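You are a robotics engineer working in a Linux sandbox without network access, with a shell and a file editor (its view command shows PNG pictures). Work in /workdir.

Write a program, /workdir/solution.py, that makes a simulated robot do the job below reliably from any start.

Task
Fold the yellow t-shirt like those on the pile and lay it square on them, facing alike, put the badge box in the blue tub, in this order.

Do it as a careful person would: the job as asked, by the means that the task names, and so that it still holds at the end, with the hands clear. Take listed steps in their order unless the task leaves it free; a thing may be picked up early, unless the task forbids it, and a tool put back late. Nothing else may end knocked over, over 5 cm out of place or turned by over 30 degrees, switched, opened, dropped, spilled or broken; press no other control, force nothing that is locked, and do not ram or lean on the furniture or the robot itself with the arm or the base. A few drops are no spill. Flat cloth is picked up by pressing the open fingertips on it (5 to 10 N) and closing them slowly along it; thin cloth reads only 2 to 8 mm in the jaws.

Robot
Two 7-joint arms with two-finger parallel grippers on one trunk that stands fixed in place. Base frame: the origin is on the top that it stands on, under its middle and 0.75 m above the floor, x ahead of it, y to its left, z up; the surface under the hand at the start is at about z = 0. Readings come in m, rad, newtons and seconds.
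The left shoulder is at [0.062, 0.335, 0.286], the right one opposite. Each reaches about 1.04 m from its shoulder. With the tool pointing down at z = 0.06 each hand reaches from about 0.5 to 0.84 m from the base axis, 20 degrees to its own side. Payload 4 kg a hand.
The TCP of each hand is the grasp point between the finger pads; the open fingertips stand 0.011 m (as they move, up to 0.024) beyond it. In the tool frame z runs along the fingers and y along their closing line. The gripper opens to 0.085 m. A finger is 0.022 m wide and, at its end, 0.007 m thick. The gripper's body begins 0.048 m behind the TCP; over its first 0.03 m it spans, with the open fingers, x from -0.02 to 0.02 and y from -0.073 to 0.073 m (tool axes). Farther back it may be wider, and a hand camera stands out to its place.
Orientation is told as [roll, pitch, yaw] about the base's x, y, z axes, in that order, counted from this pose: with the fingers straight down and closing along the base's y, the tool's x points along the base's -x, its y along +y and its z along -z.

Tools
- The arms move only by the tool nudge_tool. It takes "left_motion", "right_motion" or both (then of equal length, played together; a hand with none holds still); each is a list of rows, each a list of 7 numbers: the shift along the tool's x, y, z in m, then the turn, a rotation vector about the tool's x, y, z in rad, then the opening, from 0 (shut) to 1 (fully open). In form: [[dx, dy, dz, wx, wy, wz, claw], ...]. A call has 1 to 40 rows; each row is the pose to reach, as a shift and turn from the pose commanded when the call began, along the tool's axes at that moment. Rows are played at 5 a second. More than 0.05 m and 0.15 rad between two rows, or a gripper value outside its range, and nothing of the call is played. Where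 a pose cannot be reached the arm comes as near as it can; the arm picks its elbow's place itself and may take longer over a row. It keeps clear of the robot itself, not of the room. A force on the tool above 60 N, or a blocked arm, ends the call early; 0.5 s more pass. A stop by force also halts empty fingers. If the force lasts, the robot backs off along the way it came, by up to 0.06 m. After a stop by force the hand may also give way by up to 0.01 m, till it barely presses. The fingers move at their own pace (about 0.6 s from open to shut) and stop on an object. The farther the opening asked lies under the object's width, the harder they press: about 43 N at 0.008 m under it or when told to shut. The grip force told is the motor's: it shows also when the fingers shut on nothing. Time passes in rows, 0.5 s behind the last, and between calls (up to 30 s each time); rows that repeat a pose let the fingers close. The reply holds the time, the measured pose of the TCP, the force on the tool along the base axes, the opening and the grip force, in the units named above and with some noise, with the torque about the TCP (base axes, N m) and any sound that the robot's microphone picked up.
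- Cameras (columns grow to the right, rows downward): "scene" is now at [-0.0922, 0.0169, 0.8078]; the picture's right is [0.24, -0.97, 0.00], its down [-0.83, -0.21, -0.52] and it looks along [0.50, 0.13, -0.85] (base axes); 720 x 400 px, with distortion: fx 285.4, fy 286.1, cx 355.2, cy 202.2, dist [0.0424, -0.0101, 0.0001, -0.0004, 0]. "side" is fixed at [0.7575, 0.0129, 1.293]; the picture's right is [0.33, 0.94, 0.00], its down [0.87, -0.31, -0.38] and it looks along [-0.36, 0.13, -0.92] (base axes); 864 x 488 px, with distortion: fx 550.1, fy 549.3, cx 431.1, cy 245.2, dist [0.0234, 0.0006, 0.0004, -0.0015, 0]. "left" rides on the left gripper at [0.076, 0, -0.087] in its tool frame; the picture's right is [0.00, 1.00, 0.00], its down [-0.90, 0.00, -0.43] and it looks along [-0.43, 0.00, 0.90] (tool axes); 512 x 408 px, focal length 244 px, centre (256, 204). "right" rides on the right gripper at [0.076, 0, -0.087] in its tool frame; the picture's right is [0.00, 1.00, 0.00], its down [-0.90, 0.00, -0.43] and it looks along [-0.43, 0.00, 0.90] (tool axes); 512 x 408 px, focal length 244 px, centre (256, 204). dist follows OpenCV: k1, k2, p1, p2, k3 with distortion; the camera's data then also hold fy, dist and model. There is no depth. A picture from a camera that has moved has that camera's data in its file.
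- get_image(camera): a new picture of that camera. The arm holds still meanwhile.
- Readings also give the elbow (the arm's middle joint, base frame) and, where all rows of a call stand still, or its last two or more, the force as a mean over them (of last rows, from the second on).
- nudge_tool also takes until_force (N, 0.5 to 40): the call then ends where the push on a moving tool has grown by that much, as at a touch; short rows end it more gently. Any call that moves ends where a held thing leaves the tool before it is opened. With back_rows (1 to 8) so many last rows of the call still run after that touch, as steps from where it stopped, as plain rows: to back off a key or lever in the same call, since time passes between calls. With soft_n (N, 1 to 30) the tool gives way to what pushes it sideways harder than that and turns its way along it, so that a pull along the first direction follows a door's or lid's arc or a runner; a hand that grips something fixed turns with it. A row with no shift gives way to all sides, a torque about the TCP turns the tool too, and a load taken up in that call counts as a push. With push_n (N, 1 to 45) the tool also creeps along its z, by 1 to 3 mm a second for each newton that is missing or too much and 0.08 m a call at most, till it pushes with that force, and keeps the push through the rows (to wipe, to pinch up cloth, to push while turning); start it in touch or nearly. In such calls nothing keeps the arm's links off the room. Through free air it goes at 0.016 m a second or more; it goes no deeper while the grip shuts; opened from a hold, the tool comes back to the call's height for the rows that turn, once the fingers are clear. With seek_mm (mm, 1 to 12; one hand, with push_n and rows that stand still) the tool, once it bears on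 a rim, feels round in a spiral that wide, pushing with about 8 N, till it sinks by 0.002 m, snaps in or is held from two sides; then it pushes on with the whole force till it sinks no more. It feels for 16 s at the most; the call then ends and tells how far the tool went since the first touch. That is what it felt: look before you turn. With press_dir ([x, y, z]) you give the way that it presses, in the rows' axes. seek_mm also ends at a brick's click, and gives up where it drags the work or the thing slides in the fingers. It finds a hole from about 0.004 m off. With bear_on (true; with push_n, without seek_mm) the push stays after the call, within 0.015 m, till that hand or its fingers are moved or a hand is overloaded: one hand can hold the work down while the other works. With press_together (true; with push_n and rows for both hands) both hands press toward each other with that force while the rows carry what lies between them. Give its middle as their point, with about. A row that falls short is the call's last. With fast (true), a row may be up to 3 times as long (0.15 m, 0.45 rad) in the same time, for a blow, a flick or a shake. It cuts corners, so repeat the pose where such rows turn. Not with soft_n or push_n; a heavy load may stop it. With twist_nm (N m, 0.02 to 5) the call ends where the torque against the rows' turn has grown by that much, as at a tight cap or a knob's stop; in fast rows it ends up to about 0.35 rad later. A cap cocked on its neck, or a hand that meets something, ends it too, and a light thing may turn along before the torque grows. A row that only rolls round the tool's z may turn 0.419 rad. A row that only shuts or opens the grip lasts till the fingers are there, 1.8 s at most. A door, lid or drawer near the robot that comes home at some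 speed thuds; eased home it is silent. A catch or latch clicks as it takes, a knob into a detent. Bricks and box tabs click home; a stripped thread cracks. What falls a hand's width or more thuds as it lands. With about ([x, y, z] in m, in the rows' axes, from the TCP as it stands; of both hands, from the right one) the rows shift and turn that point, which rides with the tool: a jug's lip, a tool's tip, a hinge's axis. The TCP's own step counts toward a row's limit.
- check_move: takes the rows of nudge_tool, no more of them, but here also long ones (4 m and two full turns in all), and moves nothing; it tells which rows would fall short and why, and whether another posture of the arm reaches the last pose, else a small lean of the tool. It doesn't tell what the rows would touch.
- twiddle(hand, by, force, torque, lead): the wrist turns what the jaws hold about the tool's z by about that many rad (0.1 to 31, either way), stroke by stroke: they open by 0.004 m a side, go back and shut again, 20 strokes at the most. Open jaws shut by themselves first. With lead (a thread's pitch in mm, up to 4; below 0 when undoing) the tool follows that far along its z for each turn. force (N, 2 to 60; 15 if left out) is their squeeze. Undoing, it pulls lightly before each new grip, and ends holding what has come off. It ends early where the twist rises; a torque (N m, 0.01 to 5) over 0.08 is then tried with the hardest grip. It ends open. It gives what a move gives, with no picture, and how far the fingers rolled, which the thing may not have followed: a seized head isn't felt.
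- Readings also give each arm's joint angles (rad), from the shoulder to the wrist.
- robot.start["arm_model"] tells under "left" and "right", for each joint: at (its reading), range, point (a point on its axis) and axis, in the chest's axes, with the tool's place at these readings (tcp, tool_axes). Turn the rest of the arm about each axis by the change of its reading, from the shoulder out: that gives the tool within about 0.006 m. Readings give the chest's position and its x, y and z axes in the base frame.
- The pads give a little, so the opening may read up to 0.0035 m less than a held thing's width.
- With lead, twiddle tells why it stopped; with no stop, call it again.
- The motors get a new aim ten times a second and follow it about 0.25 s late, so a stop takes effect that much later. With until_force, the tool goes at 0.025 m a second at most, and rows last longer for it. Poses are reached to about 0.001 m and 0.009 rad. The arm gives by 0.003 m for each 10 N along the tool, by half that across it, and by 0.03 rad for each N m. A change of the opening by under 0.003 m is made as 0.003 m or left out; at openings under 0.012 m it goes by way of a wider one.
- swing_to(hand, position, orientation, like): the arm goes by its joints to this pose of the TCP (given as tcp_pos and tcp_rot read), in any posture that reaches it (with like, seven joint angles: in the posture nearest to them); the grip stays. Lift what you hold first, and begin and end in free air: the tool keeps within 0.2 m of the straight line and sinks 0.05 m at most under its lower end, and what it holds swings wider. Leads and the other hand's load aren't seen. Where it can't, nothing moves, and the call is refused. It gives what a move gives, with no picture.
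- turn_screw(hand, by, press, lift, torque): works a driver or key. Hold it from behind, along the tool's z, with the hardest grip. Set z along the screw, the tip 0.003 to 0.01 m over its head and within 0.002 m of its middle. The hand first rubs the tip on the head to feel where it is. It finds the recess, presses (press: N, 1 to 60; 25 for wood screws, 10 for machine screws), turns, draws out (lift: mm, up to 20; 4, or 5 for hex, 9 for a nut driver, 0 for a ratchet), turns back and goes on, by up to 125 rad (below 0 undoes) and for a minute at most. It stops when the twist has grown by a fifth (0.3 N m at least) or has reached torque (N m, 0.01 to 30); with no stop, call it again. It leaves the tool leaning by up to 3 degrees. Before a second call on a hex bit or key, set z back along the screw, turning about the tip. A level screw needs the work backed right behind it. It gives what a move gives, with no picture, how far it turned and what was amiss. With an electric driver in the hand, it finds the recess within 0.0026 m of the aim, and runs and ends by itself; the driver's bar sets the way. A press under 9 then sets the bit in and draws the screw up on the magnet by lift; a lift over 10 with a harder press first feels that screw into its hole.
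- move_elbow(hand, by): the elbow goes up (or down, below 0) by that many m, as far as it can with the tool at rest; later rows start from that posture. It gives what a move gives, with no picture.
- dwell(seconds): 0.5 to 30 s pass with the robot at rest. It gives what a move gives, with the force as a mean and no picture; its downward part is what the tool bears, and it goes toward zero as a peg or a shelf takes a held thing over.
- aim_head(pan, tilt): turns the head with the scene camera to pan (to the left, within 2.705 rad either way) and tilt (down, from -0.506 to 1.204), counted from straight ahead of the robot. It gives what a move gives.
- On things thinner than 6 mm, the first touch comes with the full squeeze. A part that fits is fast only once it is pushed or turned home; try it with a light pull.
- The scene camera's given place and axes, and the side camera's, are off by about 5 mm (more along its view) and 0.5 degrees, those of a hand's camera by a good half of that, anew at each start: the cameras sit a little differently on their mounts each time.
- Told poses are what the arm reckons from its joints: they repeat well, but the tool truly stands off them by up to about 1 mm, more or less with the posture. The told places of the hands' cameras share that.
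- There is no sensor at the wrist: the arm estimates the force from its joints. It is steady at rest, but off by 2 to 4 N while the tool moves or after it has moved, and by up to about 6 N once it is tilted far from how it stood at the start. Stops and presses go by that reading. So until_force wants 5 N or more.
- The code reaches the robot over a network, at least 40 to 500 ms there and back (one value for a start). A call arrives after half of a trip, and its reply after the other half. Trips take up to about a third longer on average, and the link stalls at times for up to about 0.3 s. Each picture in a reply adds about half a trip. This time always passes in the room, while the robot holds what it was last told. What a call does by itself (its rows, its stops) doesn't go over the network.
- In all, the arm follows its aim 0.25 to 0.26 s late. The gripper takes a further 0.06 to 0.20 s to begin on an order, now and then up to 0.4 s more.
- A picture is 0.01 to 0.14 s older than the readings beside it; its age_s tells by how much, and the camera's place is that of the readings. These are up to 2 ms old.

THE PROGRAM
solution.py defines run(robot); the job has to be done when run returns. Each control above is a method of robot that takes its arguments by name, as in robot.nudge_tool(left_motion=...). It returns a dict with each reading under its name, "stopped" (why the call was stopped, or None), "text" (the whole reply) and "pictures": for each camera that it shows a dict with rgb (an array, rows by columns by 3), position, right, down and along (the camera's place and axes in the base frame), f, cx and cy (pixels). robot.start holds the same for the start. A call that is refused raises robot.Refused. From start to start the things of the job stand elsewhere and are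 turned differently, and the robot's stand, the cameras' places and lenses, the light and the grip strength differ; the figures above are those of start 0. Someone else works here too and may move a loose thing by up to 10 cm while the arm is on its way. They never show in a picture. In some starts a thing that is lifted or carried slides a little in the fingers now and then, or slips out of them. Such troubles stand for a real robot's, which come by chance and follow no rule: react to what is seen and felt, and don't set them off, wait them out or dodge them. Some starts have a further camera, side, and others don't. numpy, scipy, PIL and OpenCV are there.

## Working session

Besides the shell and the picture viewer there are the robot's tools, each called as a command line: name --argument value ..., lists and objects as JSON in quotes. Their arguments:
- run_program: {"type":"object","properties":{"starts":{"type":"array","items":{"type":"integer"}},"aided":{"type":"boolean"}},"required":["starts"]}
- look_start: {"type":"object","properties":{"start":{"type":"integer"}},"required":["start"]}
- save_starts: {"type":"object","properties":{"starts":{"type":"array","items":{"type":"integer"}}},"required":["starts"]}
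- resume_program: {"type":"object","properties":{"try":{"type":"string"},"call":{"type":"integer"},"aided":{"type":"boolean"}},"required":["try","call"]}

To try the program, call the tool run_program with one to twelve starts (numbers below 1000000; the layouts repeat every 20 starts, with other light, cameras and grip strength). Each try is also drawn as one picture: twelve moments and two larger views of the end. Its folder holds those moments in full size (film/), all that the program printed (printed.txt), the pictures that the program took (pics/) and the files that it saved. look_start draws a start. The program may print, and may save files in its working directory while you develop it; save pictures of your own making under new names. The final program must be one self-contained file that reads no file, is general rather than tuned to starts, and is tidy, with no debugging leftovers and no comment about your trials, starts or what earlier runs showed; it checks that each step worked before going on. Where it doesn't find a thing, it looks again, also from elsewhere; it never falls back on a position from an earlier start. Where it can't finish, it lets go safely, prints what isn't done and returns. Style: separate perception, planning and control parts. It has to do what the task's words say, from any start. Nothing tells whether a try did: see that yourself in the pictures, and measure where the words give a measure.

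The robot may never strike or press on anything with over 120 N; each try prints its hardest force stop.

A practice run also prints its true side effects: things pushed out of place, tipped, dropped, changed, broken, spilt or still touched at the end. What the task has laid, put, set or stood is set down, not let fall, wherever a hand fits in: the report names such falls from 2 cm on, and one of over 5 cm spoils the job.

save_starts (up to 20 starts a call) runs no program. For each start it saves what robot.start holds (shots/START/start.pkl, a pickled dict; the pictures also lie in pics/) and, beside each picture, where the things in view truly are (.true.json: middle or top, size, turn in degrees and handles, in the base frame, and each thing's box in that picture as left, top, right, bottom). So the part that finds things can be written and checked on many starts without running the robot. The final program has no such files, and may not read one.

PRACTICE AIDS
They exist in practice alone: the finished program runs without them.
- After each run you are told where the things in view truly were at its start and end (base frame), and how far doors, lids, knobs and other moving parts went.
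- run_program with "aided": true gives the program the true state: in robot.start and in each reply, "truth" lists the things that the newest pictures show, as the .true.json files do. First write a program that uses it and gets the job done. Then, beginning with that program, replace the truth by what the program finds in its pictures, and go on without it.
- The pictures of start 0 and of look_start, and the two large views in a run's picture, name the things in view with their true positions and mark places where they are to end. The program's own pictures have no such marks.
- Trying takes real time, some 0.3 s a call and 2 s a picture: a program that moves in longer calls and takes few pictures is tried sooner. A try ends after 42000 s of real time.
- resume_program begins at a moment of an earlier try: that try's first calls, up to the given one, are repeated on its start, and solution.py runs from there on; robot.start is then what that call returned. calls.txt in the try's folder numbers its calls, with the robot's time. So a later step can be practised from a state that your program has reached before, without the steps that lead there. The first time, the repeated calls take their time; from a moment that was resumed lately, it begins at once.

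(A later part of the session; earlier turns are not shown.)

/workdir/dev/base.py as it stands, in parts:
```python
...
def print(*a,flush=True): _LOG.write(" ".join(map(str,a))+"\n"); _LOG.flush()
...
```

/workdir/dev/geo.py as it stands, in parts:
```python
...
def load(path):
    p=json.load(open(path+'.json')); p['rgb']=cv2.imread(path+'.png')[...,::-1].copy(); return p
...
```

```bash
mkdir -p /workdir/sim; cd /workdir/sim; cat > jit.py <<'E'
"""tiny Python-subset -> x86-64 compiler. Two types: int, and vec (4 floats; scalars are broadcast)."""
import ast,inspect,textwrap,mmap,ctypes,struct,numpy as np
ARENA=mmap.mmap(-1,96<<20); BASE=ctypes.addressof(ctypes.c_char.from_buffer(ARENA)); _top=[0]
def raw(n):
    o=_top[0]; _top[0]+=(n+63)//64*64; assert _top[0]<len(ARENA); return o
def I(n): return np.frombuffer(ARENA,np.int32,n,raw(4*n))
def F(n): return np.frombuffer(ARENA,np.float32,n,raw(4*n))
def V(n): return np.frombuffer(ARENA,np.float32,4*n,raw(16*n)).reshape(n,4)
_consts={}
def const(b):
    if b not in _consts: o=raw(16); ARENA[o:o+16]=b; _consts[b]=('m',None,0,o)
    return _consts[b]
G=[0,1,2,6,7]; GV=[8,9,10,11,12,13,14,15,5]; XV=list(range(6,16)); _keep=[]
class C:
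    def __init__(s,fn,regs):
        s.env=fn.__globals__; s.b=bytearray(); s.var={}; s.use={}; s.regs=regs; s.lab=[]; s.fix=[]; s.loops=[]; s.w=1; s.k=0
        s.b+=b'\x53\x55\x41\x54\x41\x55\x41\x56\x41\x57\x48\xbb'+struct.pack('<Q',BASE)
        s.end=s.new(); s.block(ast.parse(textwrap.dedent(inspect.getsource(fn))).body[0].body); s.put(s.end)
        s.b+=b'\x41\x5f\x41\x5e\x41\x5d\x41\x5c\x5d\x5b\xc3'
        for at,l in s.fix: s.b[at:at+4]=struct.pack('<i',s.lab[l]-at-4)
    def new(s): s.lab.append(None); return len(s.lab)-1
    def put(s,l): s.lab[l]=len(s.b)
    def jmp(s,l,cc=None): s.b+=b'\xe9' if cc is None else bytes([15,0x80+cc]); s.fix.append((len(s.b),l)); s.b+=bytes(4)
    def rm(s,r,m):
        if isinstance(m,int): return r>>3,0,m>>3,bytes([0xc0|(r&7)<<3|m&7])
        _,i,sc,d=m
        if i is None: return r>>3,0,0,bytes([0x83|(r&7)<<3])+struct.pack('<i',d)
        return r>>3,i>>3,0,bytes([0x84|(r&7)<<3,sc<<6|(i&7)<<3|3])+struct.pack('<i',d)
    def g(s,op,r,m,w=1,imm=b''):
        R,X,B,t=s.rm(r,m); s.b+=bytes([0x40|w<<3|R<<2|X<<1|B])+bytes(op)+t+imm
    def v(s,op,r,a,m,mm=1,pp=0,w=0,imm=None):
        R,X,B,t=s.rm(r,m); s.b+=bytes([0xc4,(1-R)<<7|(1-X)<<6|(1-B)<<5|mm,w<<7|(15-a)<<3|pp,op])+t+(b'' if imm is None else bytes([imm]))
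    def loc(s,n,t=None):
        if n not in s.var: assert t,n; s.var[n]=(t,s.regs.get(n,None) if n in s.regs else ('m',None,0,raw(16)))
        assert t in(None,s.var[n][0]),n
        s.use[n]=s.use.get(n,0)+s.w; return s.var[n]
    def lit(s,e):
        if isinstance(e,ast.Constant): return e.value
        if isinstance(e,ast.UnaryOp) and isinstance(e.op,ast.USub) and s.lit(e.operand) is not None: return -s.lit(e.operand)
        if isinstance(e,ast.Name) and e.id not in s.var and isinstance(s.env.get(e.id),(int,float)): return s.env[e.id]
    def addr(s,e,g,x):
        a=s.env[e.value.id]; o=a.ctypes.data-BASE; k='V' if a.ndim==2 else 'I' if a.dtype==np.int32 else 'F'; sz=16 if k=='V' else 4; i=e.slice
        if isinstance(i,ast.BinOp) and isinstance(i.op,ast.Add) and s.lit(i.right) is not None: o+=sz*s.lit(i.right); i=i.left
        if s.lit(i) is not None: return k,('m',None,0,o+sz*s.lit(i))
        t,r=s.reg(i,g,x); assert t=='i'
        if k=='V':
            if r!=G[g]: s.g([0x8b],G[g],r)
            s.g([3],G[g],G[g]); return k,('m',G[g],3,o)
        return k,('m',r,2,o)
    def reg(s,e,g,x):
        t,o=s.ex(e,g,x)
        if isinstance(o,int): return t,o
        if t=='i': s.g([0x8b],G[g],o); return t,G[g]
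        s.v(0x28,x,0,o); return t,x
    def ex(s,e,g,x):
        assert x<6,ast.unparse(e)
        c=s.lit(e)
        if c is not None: return ('i',const(struct.pack('<qq',c,0))) if isinstance(c,int) else ('v',const(struct.pack('<4f',c,c,c,c)))
        if isinstance(e,ast.Name): return s.loc(e.id)
        if isinstance(e,ast.Subscript):
            k,m=s.addr(e,g,x)
            if k=='I': s.g([0x63],G[g],m); return 'i',G[g]
            if k=='F': s.v(0x18,x,0,m,2,1); return 'v',x
            return 'v',m
        if isinstance(e,ast.UnaryOp):
            t,a=s.reg(e.operand,g,x); assert t=='v'; s.v(0x57,x,a,const(b'\0\0\0\x80'*4)); return t,x
        if isinstance(e,ast.BinOp):
            t,a,b=s.two(e.left,e.right,g,x); o=type(e.op)
            if t=='v': s.v({ast.Add:0x58,ast.Sub:0x5c,ast.Mult:0x59,ast.Div:0x5e}[o],x,a,b); return t,x
            if a!=G[g]: s.g([0x8b],G[g],a)
            s.g({ast.Add:[3],ast.Sub:[0x2b],ast.Mult:[15,0xaf],ast.BitAnd:[0x23],ast.BitXor:[0x33]}[o],G[g],b); return t,G[g]
        f=e.func.id; A=e.args
        if f in('min','max','dot','cross'):
            t,a,b=s.two(A[0],A[1],g,x)
            if t=='i':
                if a!=G[g]: s.g([0x8b],G[g],a)
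                s.g([0x3b],G[g],b); s.g([15,0x4f if f=='min' else 0x4c],G[g],b); return t,G[g]
            if f=='dot': s.v(0x40,x,a,b,3,1,imm=0x7f)
            elif f=='cross':
                assert x+3<6
                s.v(4,x+2,0,b,3,1,imm=0xc9); s.v(4,x+3,0,a,3,1,imm=0xc9); s.v(0x59,x+2,x+2,a); s.v(0x59,x+3,x+3,b); s.v(0x5c,x,x+2,x+3); s.v(4,x,0,x,3,1,imm=0xc9)
            else: s.v(0x5d if f=='min' else 0x5f,x,a,b)
            return t,x
        t,a=s.ex(A[0],g,x)
        if f=='sqrt': s.v(0x51,x,0,a)
        elif f=='rsqrt': s.v(0x52,x,0,a)
        elif f=='floor': s.v(8,x,0,a,3,1,imm=9)
        elif f in('X','Y','Z','W'): s.v(4,x,0,a,3,1,imm=0x55*'XYZW'.index(f))
        elif f=='abs': s.v(0x28,x,0,a); s.v(0x54,x,x,const(b'\xff\xff\xff\x7f'*4))
        elif f=='int': s.v(0x2c,G[g],0,a,1,2,1); return 'i',G[g]
        elif f=='float': s.v(0x57,x,x,x); s.v(0x2a,x,x,a,1,2,1); s.v(4,x,0,x,3,1,imm=0)
        else: raise Exception(f)
        return 'v',x
    def two(s,l,r,g,x):
        t,a=s.reg(l,g,x); u,b=s.ex(r,g+(t=='i'),x+(t=='v')); assert t==u,(ast.unparse(l),ast.unparse(r)); return t,a,b
    def cond(s,e,l,want):
        if isinstance(e,ast.BoolOp):
            if isinstance(e.op,ast.Or)==want:
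                for v in e.values: s.cond(v,l,want)
            else:
                k=s.new()
                for v in e.values[:-1]: s.cond(v,k,not want)
                s.cond(e.values[-1],l,want); s.put(k)
            return
        if isinstance(e,ast.Call):   # inside(p,lo,hi)
            _,p=s.reg(e.args[0],0,0); _,a=s.ex(e.args[1],0,1); s.v(0xc2,1,p,a,imm=1); _,a=s.ex(e.args[2],0,2); s.v(0xc2,2,p,a,imm=6)
            s.v(0x56,1,1,2); s.v(0x50,0,0,1); s.b+=b'\xa8\x07'; s.jmp(l,4 if want else 5); return
        t,a,b=s.two(e.left,e.comparators[0],0,0); o=[ast.Lt,ast.GtE,ast.Eq,ast.NotEq,ast.LtE,ast.Gt].index(type(e.ops[0]))
        if t=='i': s.g([0x3b],a,b); cc=[12,13,4,5,14,15][o]
        else: s.v(0x2e,a,0,b); cc=[2,3,4,5,6,7][o]
        s.jmp(l,cc if want else cc^1)
    def store(s,tg,e):
        t,a=s.reg(e,0,0)
        if isinstance(tg,ast.Name):
            _,m=s.loc(tg.id,t); s.g([0x89],a,m) if t=='i' else s.v(0x29,a,0,m); return
        k,m=s.addr(tg,1,1); assert (k=='I')==(t=='i'),ast.unparse(tg)
        s.g([0x89],a,m,0) if k=='I' else s.v(0x11,a,0,m,1,2) if k=='F' else s.v(0x29,a,0,m)
    def block(s,B):
        for n in B:
            if isinstance(n,ast.Assign): s.store(n.targets[0],n.value)
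            elif isinstance(n,ast.AugAssign): s.store(n.target,ast.BinOp(n.target,n.op,n.value))
            elif isinstance(n,ast.If):
                a,b=s.new(),s.new(); s.cond(n.test,a,False); s.block(n.body)
                if n.orelse: s.jmp(b)
                s.put(a); s.block(n.orelse); s.put(b)
            elif isinstance(n,(ast.For,ast.While)):
                top,nxt,out=s.new(),s.new(),s.new()
                if isinstance(n,ast.For):
                    A=n.iter.args; s.k+=1; hi=ast.Name('_%d'%s.k); s.store(hi,A[min(1,len(A)-1)]); s.store(n.target,A[0] if len(A)>1 else ast.Constant(0)); test=ast.Compare(n.target,[ast.Lt()],[hi])
                else: test=n.test
                s.w*=4; s.put(top); s.cond(test,out,False); s.loops.append((nxt,out)); s.block(n.body); s.loops.pop(); s.put(nxt)
                if isinstance(n,ast.For): s.store(n.target,ast.BinOp(n.target,ast.Add(),A[2] if len(A)>2 else ast.Constant(1)))
                s.jmp(top); s.put(out); s.w//=4
            elif isinstance(n,ast.Continue): s.jmp(s.loops[-1][0])
            elif isinstance(n,ast.Break): s.jmp(s.loops[-1][1])
            elif isinstance(n,ast.Return): s.jmp(s.end)
            elif not isinstance(n,(ast.Expr,ast.Pass)): raise Exception(ast.unparse(n))
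def jit(fn):
    c=C(fn,{}); o=sorted(c.use,key=lambda n:-c.use[n])
    regs=dict(zip([n for n in o if c.var[n][0]=='i'],GV)); regs.update(zip([n for n in o if c.var[n][0]=='v'],XV))
    c=C(fn,regs); m=mmap.mmap(-1,len(c.b),prot=7); m.write(c.b); _keep.append(m)
    return ctypes.CFUNCTYPE(None)(ctypes.addressof(ctypes.c_char.from_buffer(m)))
if __name__=='__main__':
    A=V(10); B=V(10); O=V(10); K=I(10); S=F(10)
    A[:]=np.random.randn(10,4); B[:]=np.random.randn(10,4)
    @jit
    def t():
        n=0
        for i in range(10):
            a=A[i]; c=cross(a,B[i]); O[i]=c/sqrt(dot(c,c))*2.0-abs(B[i])
            if X(a)>0.0 and (Y(a)<0.5 or i==3): n+=1
            if inside(a,-1.0,1.0): K[i]=int(floor(Z(a)*10.0))+max(i,4)*2
            S[i]=float(n)-W(a)
    t(); c=np.cross(A[:,:3],B[:,:3]); print(abs(O[:,:3]-(2*c/np.linalg.norm(c,axis=1)[:,None]-abs(B[:,:3]))).max())
    print(K,np.where(abs(A[:,:3]).max(1)<1,np.floor(A[:,2]*10)+np.maximum(np.arange(10),4)*2,0)); print(abs(S+A[:,3]-np.cumsum((A[:,0]>0)&((A[:,1]<.5)|(np.arange(10)==3)))).max())
E
python3 jit.py
```

```text
0.0
[ 4  0  0  0  0  0  0  6 25  0] [ 4.  0.  0.  0.  0.  0.  0.  6. 25.  0.]
1.1920928955078125e-07
```

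```bash
cd /workdir/sim; cat > cloth.py <<'E'
"""local stand-in cloth: small-step position based dynamics"""
import numpy as np,cv2
from scipy.spatial import Delaunay
from jit import jit,I,F,V
HALF=[(0,.03),(.04,.024),(.074,0),(.201,.055),(.367,.174),(.275,.298),(.24,.281),(.232,.45),(.228,.675)]
OUT=np.array(HALF+[(-u,v) for u,v in HALF[:0:-1]])
def mesh(s):
    B=[]
    for a,b in zip(OUT,np.roll(OUT,-1,0)):
        n=max(1,round(np.linalg.norm(b-a)/s)); B+=[a+(b-a)*k/n for k in range(n)]
    c=(OUT*1000).astype(np.float32); rng=np.random.default_rng(0)
    for j,v in enumerate(np.arange(0,.7,s*.866)):
        for u in np.arange(-20,21)*s+j%2*s/2:
            if cv2.pointPolygonTest(c,(u*1000,v*1000),True)>550*s: B.append(np.array([u,v])+rng.normal(0,.06*s,2))
    U=np.array(B); T=Delaunay(U).simplices
    ar=lambda t:((U[t[1]]-U[t[0]])[0]*(U[t[2]]-U[t[0]])[1]-(U[t[1]]-U[t[0]])[1]*(U[t[2]]-U[t[0]])[0])/2
    T=np.array([t if ar(t)>0 else t[::-1] for t in T if abs(ar(t))>1e-6 and cv2.pointPolygonTest(c,tuple(U[t].mean(0)*1000),True)>.5])
    ed={}
    for t in T:
        for k in range(3): ed.setdefault(tuple(sorted((t[k],t[k-1]))),[]).append(t[k-2])
    return U,T,ed
SP=.022; UV,TRI,_ed=mesh(SP); N=len(UV); NT=len(TRI); NE=len(_ed)
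H=.0004; HH=H*H; SUB=10; GH=H*H*9.81; TH=.003; MASS=.15/N
def coloured(L):
    L=list(L); out=[]
    while L:
        used=set(); rest=[]
        for e in L:
            if used&set(e): rest.append(e)
            else: out.append(e); used|=set(e)
        L=rest
    return out
EDG=np.array(coloured(sorted(_ed,key=lambda e:np.random.default_rng(e[0]*7919+e[1]).random())))
POS=V(N); PRE=V(N); DV=V(N); ACC=V(N); MOV=V(N); HELD=I(N); RUV=V(N); RUV[:,:2]=UV
E0=I(NE); E1=I(NE); EL=F(NE); E0[:],E1[:]=EDG.T; EL[:]=np.linalg.norm(UV[E0]-UV[E1],axis=1)
T0=I(NT); T1=I(NT); T2=I(NT); T0[:],T1[:],T2[:]=TRI.T
_b=[(e[0],e[1],*o) for e,o in _ed.items() if len(o)==2]; NB=len(_b); BI=I(NB*4); BI[:]=np.ravel(_b); BW=V(NB)
for k,q in enumerate(_b):
    x=UV[list(q)]; cr=lambda a,b:abs(a[0]*b[1]-a[1]*b[0]); cot=lambda a,b:a@b/cr(a,b)
    e0,e1,e2,e3,e4=x[1]-x[0],x[2]-x[0],x[3]-x[0],x[2]-x[1],x[3]-x[1]
    c1,c2,c3,c4=cot(e0,e1),cot(e0,e2),cot(-e0,e3),cot(-e0,e4)
    BW[k]=np.array([c3+c4,c1+c2,-c1-c3,-c2-c4])*np.sqrt(1/((cr(e0,e1)+cr(e0,e2))/2))
AREA=.365/N
PAR=F(16); CNT=I(16)   # PAR: 0 bend,1 mu cloth,2 mu table,3 damping,4 compression,5 max speed^2 ; CNT: 0 self,1 obstacle,2 caps,3 boxes,4 attach,5 frames
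def params(lb=.012,mu=.7,mut=.7,damp=1.5,comp=.01): PAR[:5]=[lb**3*9.81/AREA*HH,mu,mut,1-damp*H,comp]
params()
UP=V(4); UP[0,2]=1; UP[1,:3]=[1,1,1]; UP[2,:3]=[1,37,1369]
MC=12000; CI=I(MC*4); CW=V(MC); CN=V(MC)
OI=I(MC*2); OW=V(MC); ON=V(MC); OV=V(MC); OD=F(MC)
CA=V(64); CB=V(64); CAV=V(64); CBV=V(64); CR=F(64); CMU=F(64); CSKIP=I(64)
BC=V(16); BX=V(16); BY=V(16); BS=V(16); BV=V(16)
AI=I(3000); AW=V(1000); AT=V(1000); AV=V(1000); AF=V(1000)
HEAD=I(8192); NEXT=I(N); CAP=25*GH
@jit
def rebuild():
    for i in range(8192): HEAD[i]=-1
    lo=POS[0]; hi=lo
    for i in range(N):
        p=POS[i]; lo=min(lo,p); hi=max(hi,p)
        k=int(dot(floor(p*30.0),UP[2]))&8191; NEXT[i]=HEAD[k]; HEAD[k]=i; ACC[i]=0.0-UP[0]*GH
    BS[15]=lo; BC[15]=hi
    n=0
    for t in range(NT):
        i0=T0[t]; i1=T1[t]; i2=T2[t]
        a=POS[i0]; b=POS[i1]; c=POS[i2]
        lo=min(a,min(b,c))-0.006; hi=max(a,max(b,c))+0.006
        b=b-a; c=c-a; m=cross(b,c); q=dot(m,m)
        if q<2e-9: continue
        gb=cross(c,m); gb=gb/q; gc=cross(m,b); gc=gc/q; m=m/sqrt(q)
        f=floor(lo*30.0); k0=int(dot(f,UP[2])); f=floor(hi*30.0)-f
        nx=int(X(f))+1; ny=int(Y(f))*37+1; nz=int(Z(f))*1369+1
        for kz in range(0,nz,1369):
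            for ky in range(0,ny,37):
                for kx in range(nx):
                    j=HEAD[(k0+kx+ky+kz)&8191]
                    while j>=0:
                        p=POS[j]
                        if inside(p,lo,hi) and j!=i0 and j!=i1 and j!=i2:
                            p=p-a; u=dot(p,gb); v=dot(p,gc); d=dot(p,m)
                            if min(min(u,v),1.0-u-v)>-0.08 and abs(d)<0.006 and n<MC and HELD[j]+HELD[i0]+HELD[i1]+HELD[i2]<2:
                                k=n*4; CI[k]=j; CI[k+1]=i0; CI[k+2]=i1; CI[k+3]=i2
                                w=1.0-u-v
                                CW[n]=EYE[0]*w+EYE[1]*u+EYE[2]*v+EYE[3]/(1.0+u*u+v*v+w*w)
                                if d>0.0: CN[n]=m
                                else: CN[n]=-m
                                n+=1
                        j=NEXT[j]
    CNT[0]=n
EYE=V(4); EYE[:]=np.eye(4)
@jit
def obstacles():
    for k in range(NB):
        j=k*4; i0=BI[j]; i1=BI[j+1]; i2=BI[j+2]; i3=BI[j+3]; w=BW[k]
        a=POS[i0]+DV[i0]*25.0
        c=(POS[i1]+DV[i1]*25.0-a)*Y(w)+(POS[i2]+DV[i2]*25.0-a)*Z(w)+(POS[i3]+DV[i3]*25.0-a)*W(w); c=c*PAR[0]
        ACC[i0]-=c*X(w); ACC[i1]-=c*Y(w); ACC[i2]-=c*Z(w); ACC[i3]-=c*W(w)
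    n=0
    for k in range(CNT[3]):
        a=BX[k]; b=BY[k]; s=BS[k]
        for i in range(N):
            p=POS[i]-BC[k]; z=Z(p)-Z(s)
            if z>0.008: continue
            u=dot(p,a); v=dot(p,b); x=abs(u)-X(s); y=abs(v)-Y(s)
            if max(x,y)>0.008 or z<-0.06 or n>=MC: continue
            m=a*(max(x,0.0)*u/abs(u))+b*(max(y,0.0)*v/abs(v))+UP[0]*max(z,0.0); d=sqrt(dot(m,m))
            if d>1e-5: m=m/d
            elif z>max(x,y): m=UP[0]; d=z
            elif x>y: m=a*(u/abs(u)); d=x
            else: m=b*(v/abs(v)); d=y
            j=n*2; OI[j]=i; OI[j+1]=i; OW[n]=EYE[0]+EYE[2]+EYE[3]*PAR[2]; ON[n]=m; OV[n]=BV[k]; OD[n]=dot(m,POS[i])-d+0.001; n+=1
    for k in range(CNT[2]):
        a=CA[k]; b=CB[k]; r=CR[k]; lo=min(a,b)-r-0.025; hi=max(a,b)+r+0.025
        CA[k]=a+CAV[k]*10.0; CB[k]=b+CBV[k]*10.0
        p=max(lo-BC[15],BS[15]-hi)
        if max(X(p),max(Y(p),Z(p)))>0.0: continue
        b=b-a; bb=dot(b,b)+1e-9
        for e in range(NE):
            i0=E0[e]; p=POS[i0]
            if inside(p,lo,hi):
                i1=E1[e]
                if CSKIP[k]>0 and HELD[i0]+HELD[i1]>0: continue
                c=POS[i1]-p; m=p-a; cc=dot(c,c)+1e-9; x=dot(c,b); y=dot(c,m); z=dot(b,m)
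                u=min(1.0,max(0.0,(x*z-y*bb)/(cc*bb-x*x+1e-12)))
                v=min(1.0,max(0.0,(x*u+z)/bb)); u=min(1.0,max(0.0,(x*v-y)/cc))
                m=m+c*u-b*v; d=sqrt(dot(m,m))+1e-7
                if d<r+0.005 and n<MC:
                    m=m/d; j=n*2; OI[j]=i0; OI[j+1]=i1; w=1.0-u
                    OW[n]=EYE[0]*w+EYE[1]*u+EYE[2]/(u*u+w*w)+EYE[3]*CMU[k]; ON[n]=m; OV[n]=CAV[k]*(1.0-v)+CBV[k]*v; OD[n]=dot(m,p+c*u)+min(r-d,0.0005); n+=1
    CNT[1]=n
@jit
def steps():
    for s in range(SUB):
        for i in range(N):
            p=POS[i]; PRE[i]=p; POS[i]=p+min(0.0012,max(-0.0012,DV[i]))*PAR[3]+ACC[i]
        for e in range(NE):
            i=E0[e]; j=E1[e]; a=POS[i]; b=POS[j]; d=b-a; q=0.5-0.5*EL[e]/sqrt(dot(d,d)+1e-10)
            q=max(q,max(q,-0.5)*PAR[4]); d=d*q; POS[i]=a+d; POS[j]=b-d
        for k in range(CNT[0]):
            e=k*4; i=CI[e]; j=CI[e+1]; i1=CI[e+2]; i2=CI[e+3]; w=CW[k]; m=CN[k]
            p=POS[i]; a=POS[j]-p; b=POS[i1]-p; c=POS[i2]-p
            d=a*X(w)+b*Y(w)+c*Z(w); q=TH+dot(d,m)
            if q>0.0:
                q=min(q,CAP); p=PRE[i]
                d=d-((PRE[j]-p)*X(w)+(PRE[i1]-p)*Y(w)+(PRE[i2]-p)*Z(w)); d=d-m*dot(d,m)
                d=(m*q+d*min(1.0,PAR[1]*q*rsqrt(dot(d,d)+1e-20)))*W(w)
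                POS[i]+=d; POS[j]-=d*X(w); POS[i1]-=d*Y(w); POS[i2]-=d*Z(w)
        for k in range(CNT[1]):
            e=k*2; i=OI[e]; j=OI[e+1]; w=OW[k]; m=ON[k]; c=OV[k]; q=OD[k]+dot(c,m); OD[k]=q
            p=POS[i]*X(w)+POS[j]*Y(w); q=q-dot(p,m)
            if q>0.0:
                d=PRE[i]*X(w)+PRE[j]*Y(w)-p+c; d=d-m*dot(d,m)
                d=(m*q+d*min(1.0,W(w)*q*rsqrt(dot(d,d)+1e-20)))*Z(w)
                POS[i]+=d*X(w); POS[j]+=d*Y(w)
        for k in range(CNT[4]):
            e=k*3; i=AI[e]; j=AI[e+1]; i1=AI[e+2]; w=AW[k]; p=AT[k]+AV[k]; AT[k]=p
            d=(p-POS[i]*X(w)-POS[j]*Y(w)-POS[i1]*Z(w))*W(w); AF[k]+=d
            POS[i]+=d*X(w); POS[j]+=d*Y(w); POS[i1]+=d*Z(w)
        for i in range(N): DV[i]=POS[i]-PRE[i]
    # viscosity along the mesh takes out the ringing
    for e in range(NE):
        i=E0[e]; j=E1[e]; d=(DV[j]-DV[i])*0.02; DV[i]+=d; DV[j]-=d
def frames(n):
    for _ in range(n): rebuild(); obstacles(); steps()
# material sample points (for grips)
_w=np.array([[4,1,1],[1,4,1],[1,1,4],[2,2,2],[3,3,0],[0,3,3],[3,0,3]])/6
SI=np.vstack([np.repeat(TRI,len(_w),0),np.repeat(np.arange(N),3).reshape(-1,3)]); SW=np.vstack([np.tile(_w,(NT,1)),np.tile([1.,0,0],(N,1))])
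_,_k=np.unique(np.round((UV[SI]*SW[...,None]).sum(1),5),axis=0,return_index=True); SI,SW=SI[_k],SW[_k]; SUV=(UV[SI]*SW[...,None]).sum(1)
def samples(k=slice(None)): return np.einsum('ij,ijk->ik',SW[k],POS[:,:3][SI[k]])
def vertex(u,v): return int(np.argmin(np.hypot(UV[:,0]-u,UV[:,1]-v)))
if __name__=='__main__':
    import time
    print(N,NT,NE,NB,len(SI))
    BC[0,:3]=[0,0,-.02]; BX[0,0]=1; BY[0,1]=1; BS[0,:3]=[2,2,.02]; CNT[3]=1
    POS[:,:2]=UV; POS[:,2]=.8+np.random.rand(N)*1e-3; k=vertex(.228,.675); AI[:3]=k; AW[0]=[1,0,0,1]; AT[0]=POS[k]; CNT[4]=1
    for it in range(8):
        if it==5: CNT[4]=0
        t=time.time(); frames(250); print(round(time.time()-t,3),CNT[:2],POS[:,:3].min(0),POS[:,:3].max(0),np.abs(DV).max()/H,np.abs(DV).mean()/H)
    # cantilever check
    for lb in(.008,.012,.02):
        params(lb=lb,damp=8); POS[:,:2]=UV; POS[:,2]=.5; DV[:]=0; ks=np.where(UV[:,1]<.675-.06)[0]; ks=ks[UV[ks,1]>.5]; fx=np.where(UV[:,1]<.5)[0]
        for _ in range(400): frames(1); POS[ks,:2]=UV[ks]; POS[ks,2]=.5; DV[ks]=0; POS[fx,:2]=UV[fx]; POS[fx,2]=.5; DV[fx]=0
        print(lb,POS[vertex(0,.675)])
E
python3 cloth.py
```

```text
Traceback (most recent call last):
  File "/workdir/sim/cloth.py", line 54, in <module>
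    @jit
     ^^^
  File "/workdir/sim/jit.py", line 139, in jit
    c=C(fn,{}); o=sorted(c.use,key=lambda n:-c.use[n])
  File "/workdir/sim/jit.py", line 18, in __init__
    s.end=s.new(); s.block(ast.parse(textwrap.dedent(inspect.getsource(fn))).body[0].body); s.put(s.end)
                   ~~~~~~~^^^^^^^^^^^^^^^^^^^^^^^^^^^^^^^^^^^^^^^^^^^^^^^^^^^^^^^^^^^^^^^^
  File "/workdir/sim/jit.py", line 131, in block
    s.w*=4; s.put(top); s.cond(test,out,False); s.loops.append((nxt,out)); s.block(n.body); s.loops.pop(); s.put(nxt)
                                                                           ~~~~~~~^^^^^^^^
  File "/workdir/sim/jit.py", line 131, in block
    s.w*=4; s.put(top); s.cond(test,out,False); s.loops.append((nxt,out)); s.block(n.body); s.loops.pop(); s.put(nxt)
                                                                           ~~~~~~~^^^^^^^^
  File "/workdir/sim/jit.py", line 131, in block
    s.w*=4; s.put(top); s.cond(test,out,False); s.loops.append((nxt,out)); s.block(n.body); s.loops.pop(); s.put(nxt)
                                                                           ~~~~~~~^^^^^^^^
  File "/workdir/sim/jit.py", line 123, in block
    a,b=s.new(),s.new(); s.cond(n.test,a,False); s.block(n.body)
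                                                 ~~~~~~~^^^^^^^^
  File "/workdir/sim/jit.py", line 123, in block
    a,b=s.new(),s.new(); s.cond(n.test,a,False); s.block(n.body)
                                                 ~~~~~~~^^^^^^^^
  File "/workdir/sim/jit.py", line 120, in block
    if isinstance(n,ast.Assign): s.store(n.targets[0],n.value)
                                 ~~~~~~~^^^^^^^^^^^^^^^^^^^^^^
  File "/workdir/sim/jit.py", line 113, in store
    t,a=s.reg(e,0,0)
        ~~~~~^^^^^^^
  File "/workdir/sim/jit.py", line 51, in reg
    t,o=s.ex(e,g,x)
        ~~~~^^^^^^^
  File "/workdir/sim/jit.py", line 68, in ex
    t,a,b=s.two(e.left,e.right,g,x); o=type(e.op)
          ~~~~~^^^^^^^^^^^^^^^^^^^^
  File "/workdir/sim/jit.py", line 95, in two
    t,a=s.reg(l,g,x); u,b=s.ex(r,g+(t=='i'),x+(t=='v')); assert t==u,(ast.unparse(l),ast.unparse(r)); return t,a,b
        ~~~~~^^^^^^^
  File "/workdir/sim/jit.py", line 51, in reg
    t,o=s.ex(e,g,x)
        ~~~~^^^^^^^
  File "/workdir/sim/jit.py", line 68, in ex
    t,a,b=s.two(e.left,e.right,g,x); o=type(e.op)
          ~~~~~^^^^^^^^^^^^^^^^^^^^
  File "/workdir/sim/jit.py", line 95, in two
    t,a=s.reg(l,g,x); u,b=s.ex(r,g+(t=='i'),x+(t=='v')); assert t==u,(ast.unparse(l),ast.unparse(r)); return t,a,b
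        ~~~~~^^^^^^^
  File "/workdir/sim/jit.py", line 51, in reg
    t,o=s.ex(e,g,x)
        ~~~~^^^^^^^
  File "/workdir/sim/jit.py", line 68, in ex
    t,a,b=s.two(e.left,e.right,g,x); o=type(e.op)
          ~~~~~^^^^^^^^^^^^^^^^^^^^
  File "/workdir/sim/jit.py", line 95, in two
    t,a=s.reg(l,g,x); u,b=s.ex(r,g+(t=='i'),x+(t=='v')); assert t==u,(ast.unparse(l),ast.unparse(r)); return t,a,b
        ~~~~~^^^^^^^
  File "/workdir/sim/jit.py", line 51, in reg
    t,o=s.ex(e,g,x)
        ~~~~^^^^^^^
  File "/workdir/sim/jit.py", line 68, in ex
    t,a,b=s.two(e.left,e.right,g,x); o=type(e.op)
          ~~~~~^^^^^^^^^^^^^^^^^^^^
  File "/workdir/sim/jit.py", line 95, in two
    t,a=s.reg(l,g,x); u,b=s.ex(r,g+(t=='i'),x+(t=='v')); assert t==u,(ast.unparse(l),ast.unparse(r)); return t,a,b
        ~~~~~^^^^^^^
  File "/workdir/sim/jit.py", line 51, in reg
    t,o=s.ex(e,g,x)
        ~~~~^^^^^^^
  File "/workdir/sim/jit.py", line 61, in ex
    k,m=s.addr(e,g,x)
        ~~~~~~^^^^^^^
  File "/workdir/sim/jit.py", line 42, in addr
    a=s.env[e.value.id]; o=a.ctypes.data-BASE; k='V' if a.ndim==2 else 'I' if a.dtype==np.int32 else 'F'; sz=16 if k=='V' else 4; i=e.slice
      ~~~~~^^^^^^^^^^^^
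KeyError: 'EYE'
```

```bash
cd /workdir/sim; python3 - <<'E'
s=open('cloth.py').read()
s=s.replace("EYE=V(4); EYE[:]=np.eye(4)\n","").replace("HEAD=I(8192);","EYE=V(4); EYE[:]=np.eye(4)\nHEAD=I(8192);")
open('cloth.py','w').write(s)
E
export OMP_NUM_THREADS=1 OPENBLAS_NUM_THREADS=1; timeout 100 python3 cloth.py 2>&1 | tail -20
```

```text
831 1547 2377 2264 9396
0.094 [272   0] [0.20036237 0.675      0.12686887] [0.48786172 1.1353158  0.8000735 ] 0.9590061 0.30083507
0.115 [293   3] [0.12569562 0.57824945 0.001     ] [0.2972734 0.7250241 0.8000735] 0.9321332 0.18412623
0.108 [276   2] [0.11852553 0.52715236 0.001     ] [0.2610097  0.70415473 0.8000735 ] 0.20083156 0.03268726
0.108 [197   1] [0.17939773 0.60335684 0.00327841] [0.3135008  0.79168797 0.8000735 ] 0.12071996 0.023782106
0.107 [248   2] [0.15331045 0.5857134  0.00136   ] [0.30223677 0.74999887 0.8000735 ] 0.18796842 0.025297746
0.263 [3034  128] [0.14926302 0.6198356  0.001     ] [0.30604702 0.7744857  0.10959289] 0.21872585 0.006511417
0.326 [3026  131] [0.15059605 0.6203722  0.001     ] [0.30928755 0.7747698  0.10942332] 0.124731034 0.0078756735
0.336 [2989  133] [0.15037596 0.6196255  0.001     ] [0.30853146 0.7766779  0.11017247] 0.116730064 0.006595627
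0.008 [0.01106222 0.6130302  0.43609217 0.        ]
0.012 [0.01104521 0.6136696  0.43620732 0.        ]
0.02 [0.01102326 0.61856717 0.43687436 0.        ]
```

```bash
cd /workdir; python3 - <<'E'
import json,glob,pickle,numpy as np
np.set_printoptions(precision=3,suppress=True,linewidth=200)
for f in sorted(glob.glob('runs/004_start11/pics/*scene.json')):
    p=json.load(open(f)); a=np.array(p['along']); print(f[-14:],p['position'],np.arctan2(a[1],a[0]).round(3),np.arcsin(-a[2]).round(3))
print(p.keys())
for n in range(20):
    s=pickle.load(open(f'shots/{n}/start.pkl','rb')); p=s['pictures']['scene']; q=s['pictures']['left']
    print(n,np.array(p['position']),s['head pan, tilt'],p['rgb'].shape,round(p['f']),q['rgb'].shape,round(q['f']),np.array(s['left_tcp_pos']),np.array(s['right_tcp_pos']),np.array(s['left_tcp_rot']),s['chest position'])
print(s.keys()); print(s['text']); print(s['arm_model']['left'])
E
cat runs/004_start11/calls.txt | cut -c1-150 | head -20; grep -h -A3 "TEXT" runs/004_start0/printed.txt | head -20 | cut -c1-400
```

```text
000_scene.json [-0.089, 0.0077, 0.8093] 0.107 1.004
011_scene.json [-0.089, 0.0077, 0.8093] 0.107 1.004
021_scene.json [-0.089, 0.0077, 0.8093] 0.107 1.004
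032_scene.json [-0.0715, 0.0225, 0.8425] 0.249 0.601
037_scene.json [-0.0884, 0.0222, 0.8135] 0.301 0.947
047_scene.json [-0.0713, 0.0275, 0.847] 0.301 0.552
050_scene.json [-0.0713, 0.0275, 0.847] 0.301 0.552
dict_keys(['position', 'right', 'down', 'along', 'f', 'cx', 'cy', 'fy', 'dist', 'model', 'age_s'])
0 [-0.092  0.017  0.808] [0.244, 1.026] (400, 720, 3) 285 (408, 512, 3) 244 [0.434 0.452 0.336] [0.375 0.027 0.26 ] [-0.002  0.     0.002] [-0.0, -0.0001, 0.2858]
1 [-0.087  0.015  0.812] [0.206, 0.96] (400, 720, 3) 325 (408, 512, 3) 244 [0.449 0.543 0.362] [0.373 0.056 0.26 ] [-0.002  0.     0.   ] [0.0001, 0.0, 0.286]
2 [-0.086  0.015  0.814] [0.199, 0.941] (400, 720, 3) 319 (408, 512, 3) 244 [0.452 0.434 0.333] [0.374 0.038 0.339] [0. 0. 0.] [-0.0, 0.0, 0.2859]
3 [-0.088  0.018  0.813] [0.241, 0.955] (400, 720, 3) 328 (408, 512, 3) 244 [0.441 0.474 0.368] [0.375 0.03  0.344] [0. 0. 0.] [-0.0002, 0.0, 0.2857]
4 [-0.091  0.019  0.81 ] [0.264, 1.0] (400, 720, 3) 300 (408, 512, 3) 244 [0.471 0.477 0.32 ] [0.375 0.035 0.26 ] [ 0.    -0.001  0.004] [0.0001, -0.0001, 0.2859]
5 [-0.09   0.015  0.809] [0.213, 1.007] (400, 720, 3) 296 (408, 512, 3) 244 [0.411 0.435 0.339] [ 0.458 -0.038  0.365] [ 0.003 -0.002  0.002] [0.0001, 0.0001, 0.2858]
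6 [-0.087  0.014  0.813] [0.194, 0.953] (400, 720, 3) 309 (408, 512, 3) 244 [0.424 0.462 0.291] [ 0.376 -0.023  0.309] [0. 0. 0.] [-0.0001, -0.0, 0.2859]
7 [-0.082 -0.     0.817] [-0.003, 0.902] (400, 720, 3) 285 (408, 512, 3) 244 [0.432 0.329 0.322] [ 0.455 -0.064  0.366] [0.002 0.    0.   ] [0.0001, -0.0, 0.2858]
8 [-0.09   0.015  0.809] [0.211, 1.004] (400, 720, 3) 275 (408, 512, 3) 244 [0.502 0.474 0.344] [ 0.376 -0.026  0.338] [ 0.    -0.002  0.   ] [-0.0, -0.0001, 0.2858]
9 [-0.088  0.021  0.813] [0.291, 0.949] (400, 720, 3) 294 (408, 512, 3) 244 [0.414 0.472 0.349] [ 0.377 -0.002  0.324] [0.002 0.    0.002] [0.0001, -0.0001, 0.2858]
10 [-0.088  0.017  0.812] [0.223, 0.962] (400, 720, 3) 289 (408, 512, 3) 244 [0.421 0.398 0.286] [ 0.376 -0.025  0.37 ] [ 0.002 -0.002 -0.002] [-0.0001, 0.0001, 0.2859]
11 [-0.089  0.008  0.809] [0.106, 1.004] (400, 720, 3) 305 (408, 512, 3) 244 [0.404 0.363 0.385] [ 0.375 -0.031  0.373] [0.    0.    0.002] [-0.0001, 0.0001, 0.2857]
12 [-0.088  0.019  0.812] [0.255, 0.963] (400, 720, 3) 237 (408, 512, 3) 244 [0.449 0.437 0.329] [ 0.376 -0.02   0.327] [0. 0. 0.] [-0.0001, -0.0, 0.2857]
13 [-0.089  0.023  0.813] [0.307, 0.948] (400, 720, 3) 318 (408, 512, 3) 244 [0.229 0.774 0.289] [0.372 0.06  0.293] [ 0.    -0.001  0.   ] [0.0, -0.0001, 0.2859]
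14 [-0.09   0.007  0.808] [0.101, 1.026] (400, 720, 3) 247 (408, 512, 3) 244 [0.355 0.292 0.353] [0.377 0.007 0.317] [ 0.     0.    -0.002] [0.0001, -0.0, 0.2859]
15 [-0.09   0.006  0.808] [0.086, 1.028] (400, 720, 3) 246 (408, 512, 3) 244 [0.438 0.449 0.326] [ 0.376 -0.016  0.39 ] [0. 0. 0.] [0.0001, 0.0002, 0.2858]
16 [-0.086  0.013  0.814] [0.169, 0.944] (400, 720, 3) 271 (408, 512, 3) 244 [0.373 0.504 0.335] [0.375 0.03  0.355] [0. 0. 0.] [-0.0001, 0.0001, 0.2861]
17 [-0.091  0.016  0.809] [0.229, 1.014] (400, 720, 3) 286 (408, 512, 3) 244 [0.432 0.427 0.384] [ 0.373 -0.046  0.326] [0.    0.    0.002] [0.0, -0.0001, 0.2858]
18 [-0.091  0.013  0.809] [0.185, 1.014] (400, 720, 3) 238 (408, 512, 3) 244 [0.422 0.463 0.314] [ 0.374 -0.043  0.292] [ 0.    -0.002  0.   ] [0.0001, -0.0, 0.2858]
19 [-0.078 -0.002  0.823] [-0.019, 0.822] (400, 720, 3) 241 (408, 512, 3) 244 [0.482 0.456 0.325] [0.376 0.014 0.304] [ 0.    -0.002  0.   ] [0.0, 0.0, 0.2859]
dict_keys(['stopped', 'text', 't', 'left_tcp_pos', 'left_tcp_rot', 'left_force', 'left_wrist_torque', 'left_width', 'left_grip_force', 'left_joint angles', 'left_elbow', 'right_tcp_pos', 'right_tcp_rot', 'right_force', 'right_wrist_torque', 'right_width', 'right_grip_force', 'right_joint angles', 'right_elbow', 'chest position', 'chest axes', 'head pan, tilt', 'pictures', 'arm_model'])
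t: 0.0
left_tcp_pos: [0.482, 0.4556, 0.3254]
left_tcp_rot: [0.0, -0.002, 0.0]
left_force: [0.0, 0.0, 0.0]
left_wrist_torque: [0.0, 0.0, 0.0]
left_width: 0.0853
left_grip_force: 0.1
left_joint angles: [0.382, 0.426, 1.038, 1.447, -0.365, 1.475, -2.492]
left_elbow: [0.229, 0.271, 0.6671]
right_tcp_pos: [0.3759, 0.0136, 0.3044]
right_tcp_rot: [0.0, 0.0, 0.0]
right_force: [0.0, 0.0, 0.0]
right_wrist_torque: [0.0, 0.0, 0.0]
right_width: 0.0853
right_grip_force: 0.0
right_joint angles: [0.824, 0.386, 0.0, 1.382, 0.0, 1.374, 2.318]
right_elbow: [0.1718, -0.2171, 0.6762]
chest position: [0.0, 0.0, 0.2859]
chest axes: [[1.0, 0.0, 0.0], [0.0, 1.0, 0.0], [0.0, 0.0, 1.0]]
head pan, tilt: [-0.019, 0.822]
{'at': [0.38293, 0.42499, 1.0383, 1.44635, -0.3653, 1.4748, -2.49146], 'range': [[-3.05433, 3.05433], [-2.19911, 2.19911], [-3.05433, 3.05433], [0.03491, 2.53073], [-3.05433, 3.05433], [-2.04204, 2.04204], [-3.05433, 3.05433]], 'point': [[0.06, 0.33, -0.1283], [0.062, 0.335, 0.0], [0.1449, 0.3085, 0.1917], [0.2288, 0.2712, 0.3811], [0.3974, 0.3919, 0.3591], [0.4814, 0.4556, 0.3491], [0.4818, 0.4555, 0.1816]], 'axis': [[0.0, 0.0, -1.0], [0.3736, 0.9276, 0.0], [0.3825, -0.154, 0.911], [-0.5384, 0.7641, 0.3553], [0.7925, 0.6025, -0.0946], [-0.6052, 0.7961, -0.0004], [0.0013, 0.0004, -1.0]], 'slides': [False, False, False, False, False, False, False], 'tcp': [0.4819, 0.4556, 0.0396], 'tool_axes': [[-1.0, 0.0001, -0.0013], [0.0001, 1.0, 0.0004], [0.0013, 0.0004, -1.0]]}
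1 7.7 s swing_to
2 16.2 s swing_to
3 17.9 s nudge_tool
4 18.0 s get_image
5 18.2 s get_image
6 21.7 s nudge_tool
7 24.9 s nudge_tool
8 24.9 s get_image
9 25.1 s get_image
10 27.9 s nudge_tool
11 28.0 s get_image
12 28.2 s get_image
13 30.0 s nudge_tool
14 32.6 s nudge_tool
15 37.2 s nudge_tool
16 37.3 s get_image
17 37.4 s get_image
18 41.1 s nudge_tool
19 41.2 s get_image
20 41.4 s get_image
     TEXT ["left joints allow a turn about the tool's z of: [4.189, -4.189]", "stopped in row 11 (left hand): the force on the tool changed by as much as was asked; the commanded pose now lies on the row's line, as far along as the tool got"]
[5] dwell  t=22.2 dt=1.3 real=6 clock=18:08:22 stop=None
t: 22.2
left_tcp_pos: [0.4495, 0.2989, 0.011]
--
     TEXT ["left joints allow a turn about the tool's z of: [4.189, -4.189]", "stopped in row 8 (left hand): the force on the tool changed by as much as was asked; the commanded pose now lies on the row's line, as far along as the tool got"]
[8] dwell  t=27.0 dt=1.2 real=5 clock=18:08:40 stop=None
t: 27.0
left_tcp_pos: [0.45, 0.2999, 0.0189]
--
     TEXT ["left joints allow a turn about the tool's z of: [4.189, -4.189]", "stopped in row 6 (left hand): the force on the tool changed by as much as was asked; the commanded pose now lies on the row's line, as far along as the tool got"]
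[11] dwell  t=31.5 dt=1.4 real=5 clock=18:08:58 stop=None
t: 31.5
left_tcp_pos: [0.4504, 0.2994, 0.0236]
--
     TEXT ["left joints allow a turn about the tool's z of: [4.189, -4.189]", "stopped in row 6 (left hand): the force on the tool changed by as much as was asked; the commanded pose now lies on the row's line, as far along as the tool got"]
[14] dwell  t=36.0 dt=1.3 real=6 clock=18:09:18 stop=None
t: 36.0
left_tcp_pos: [0.45, 0.3005, 0.0237]
--
```

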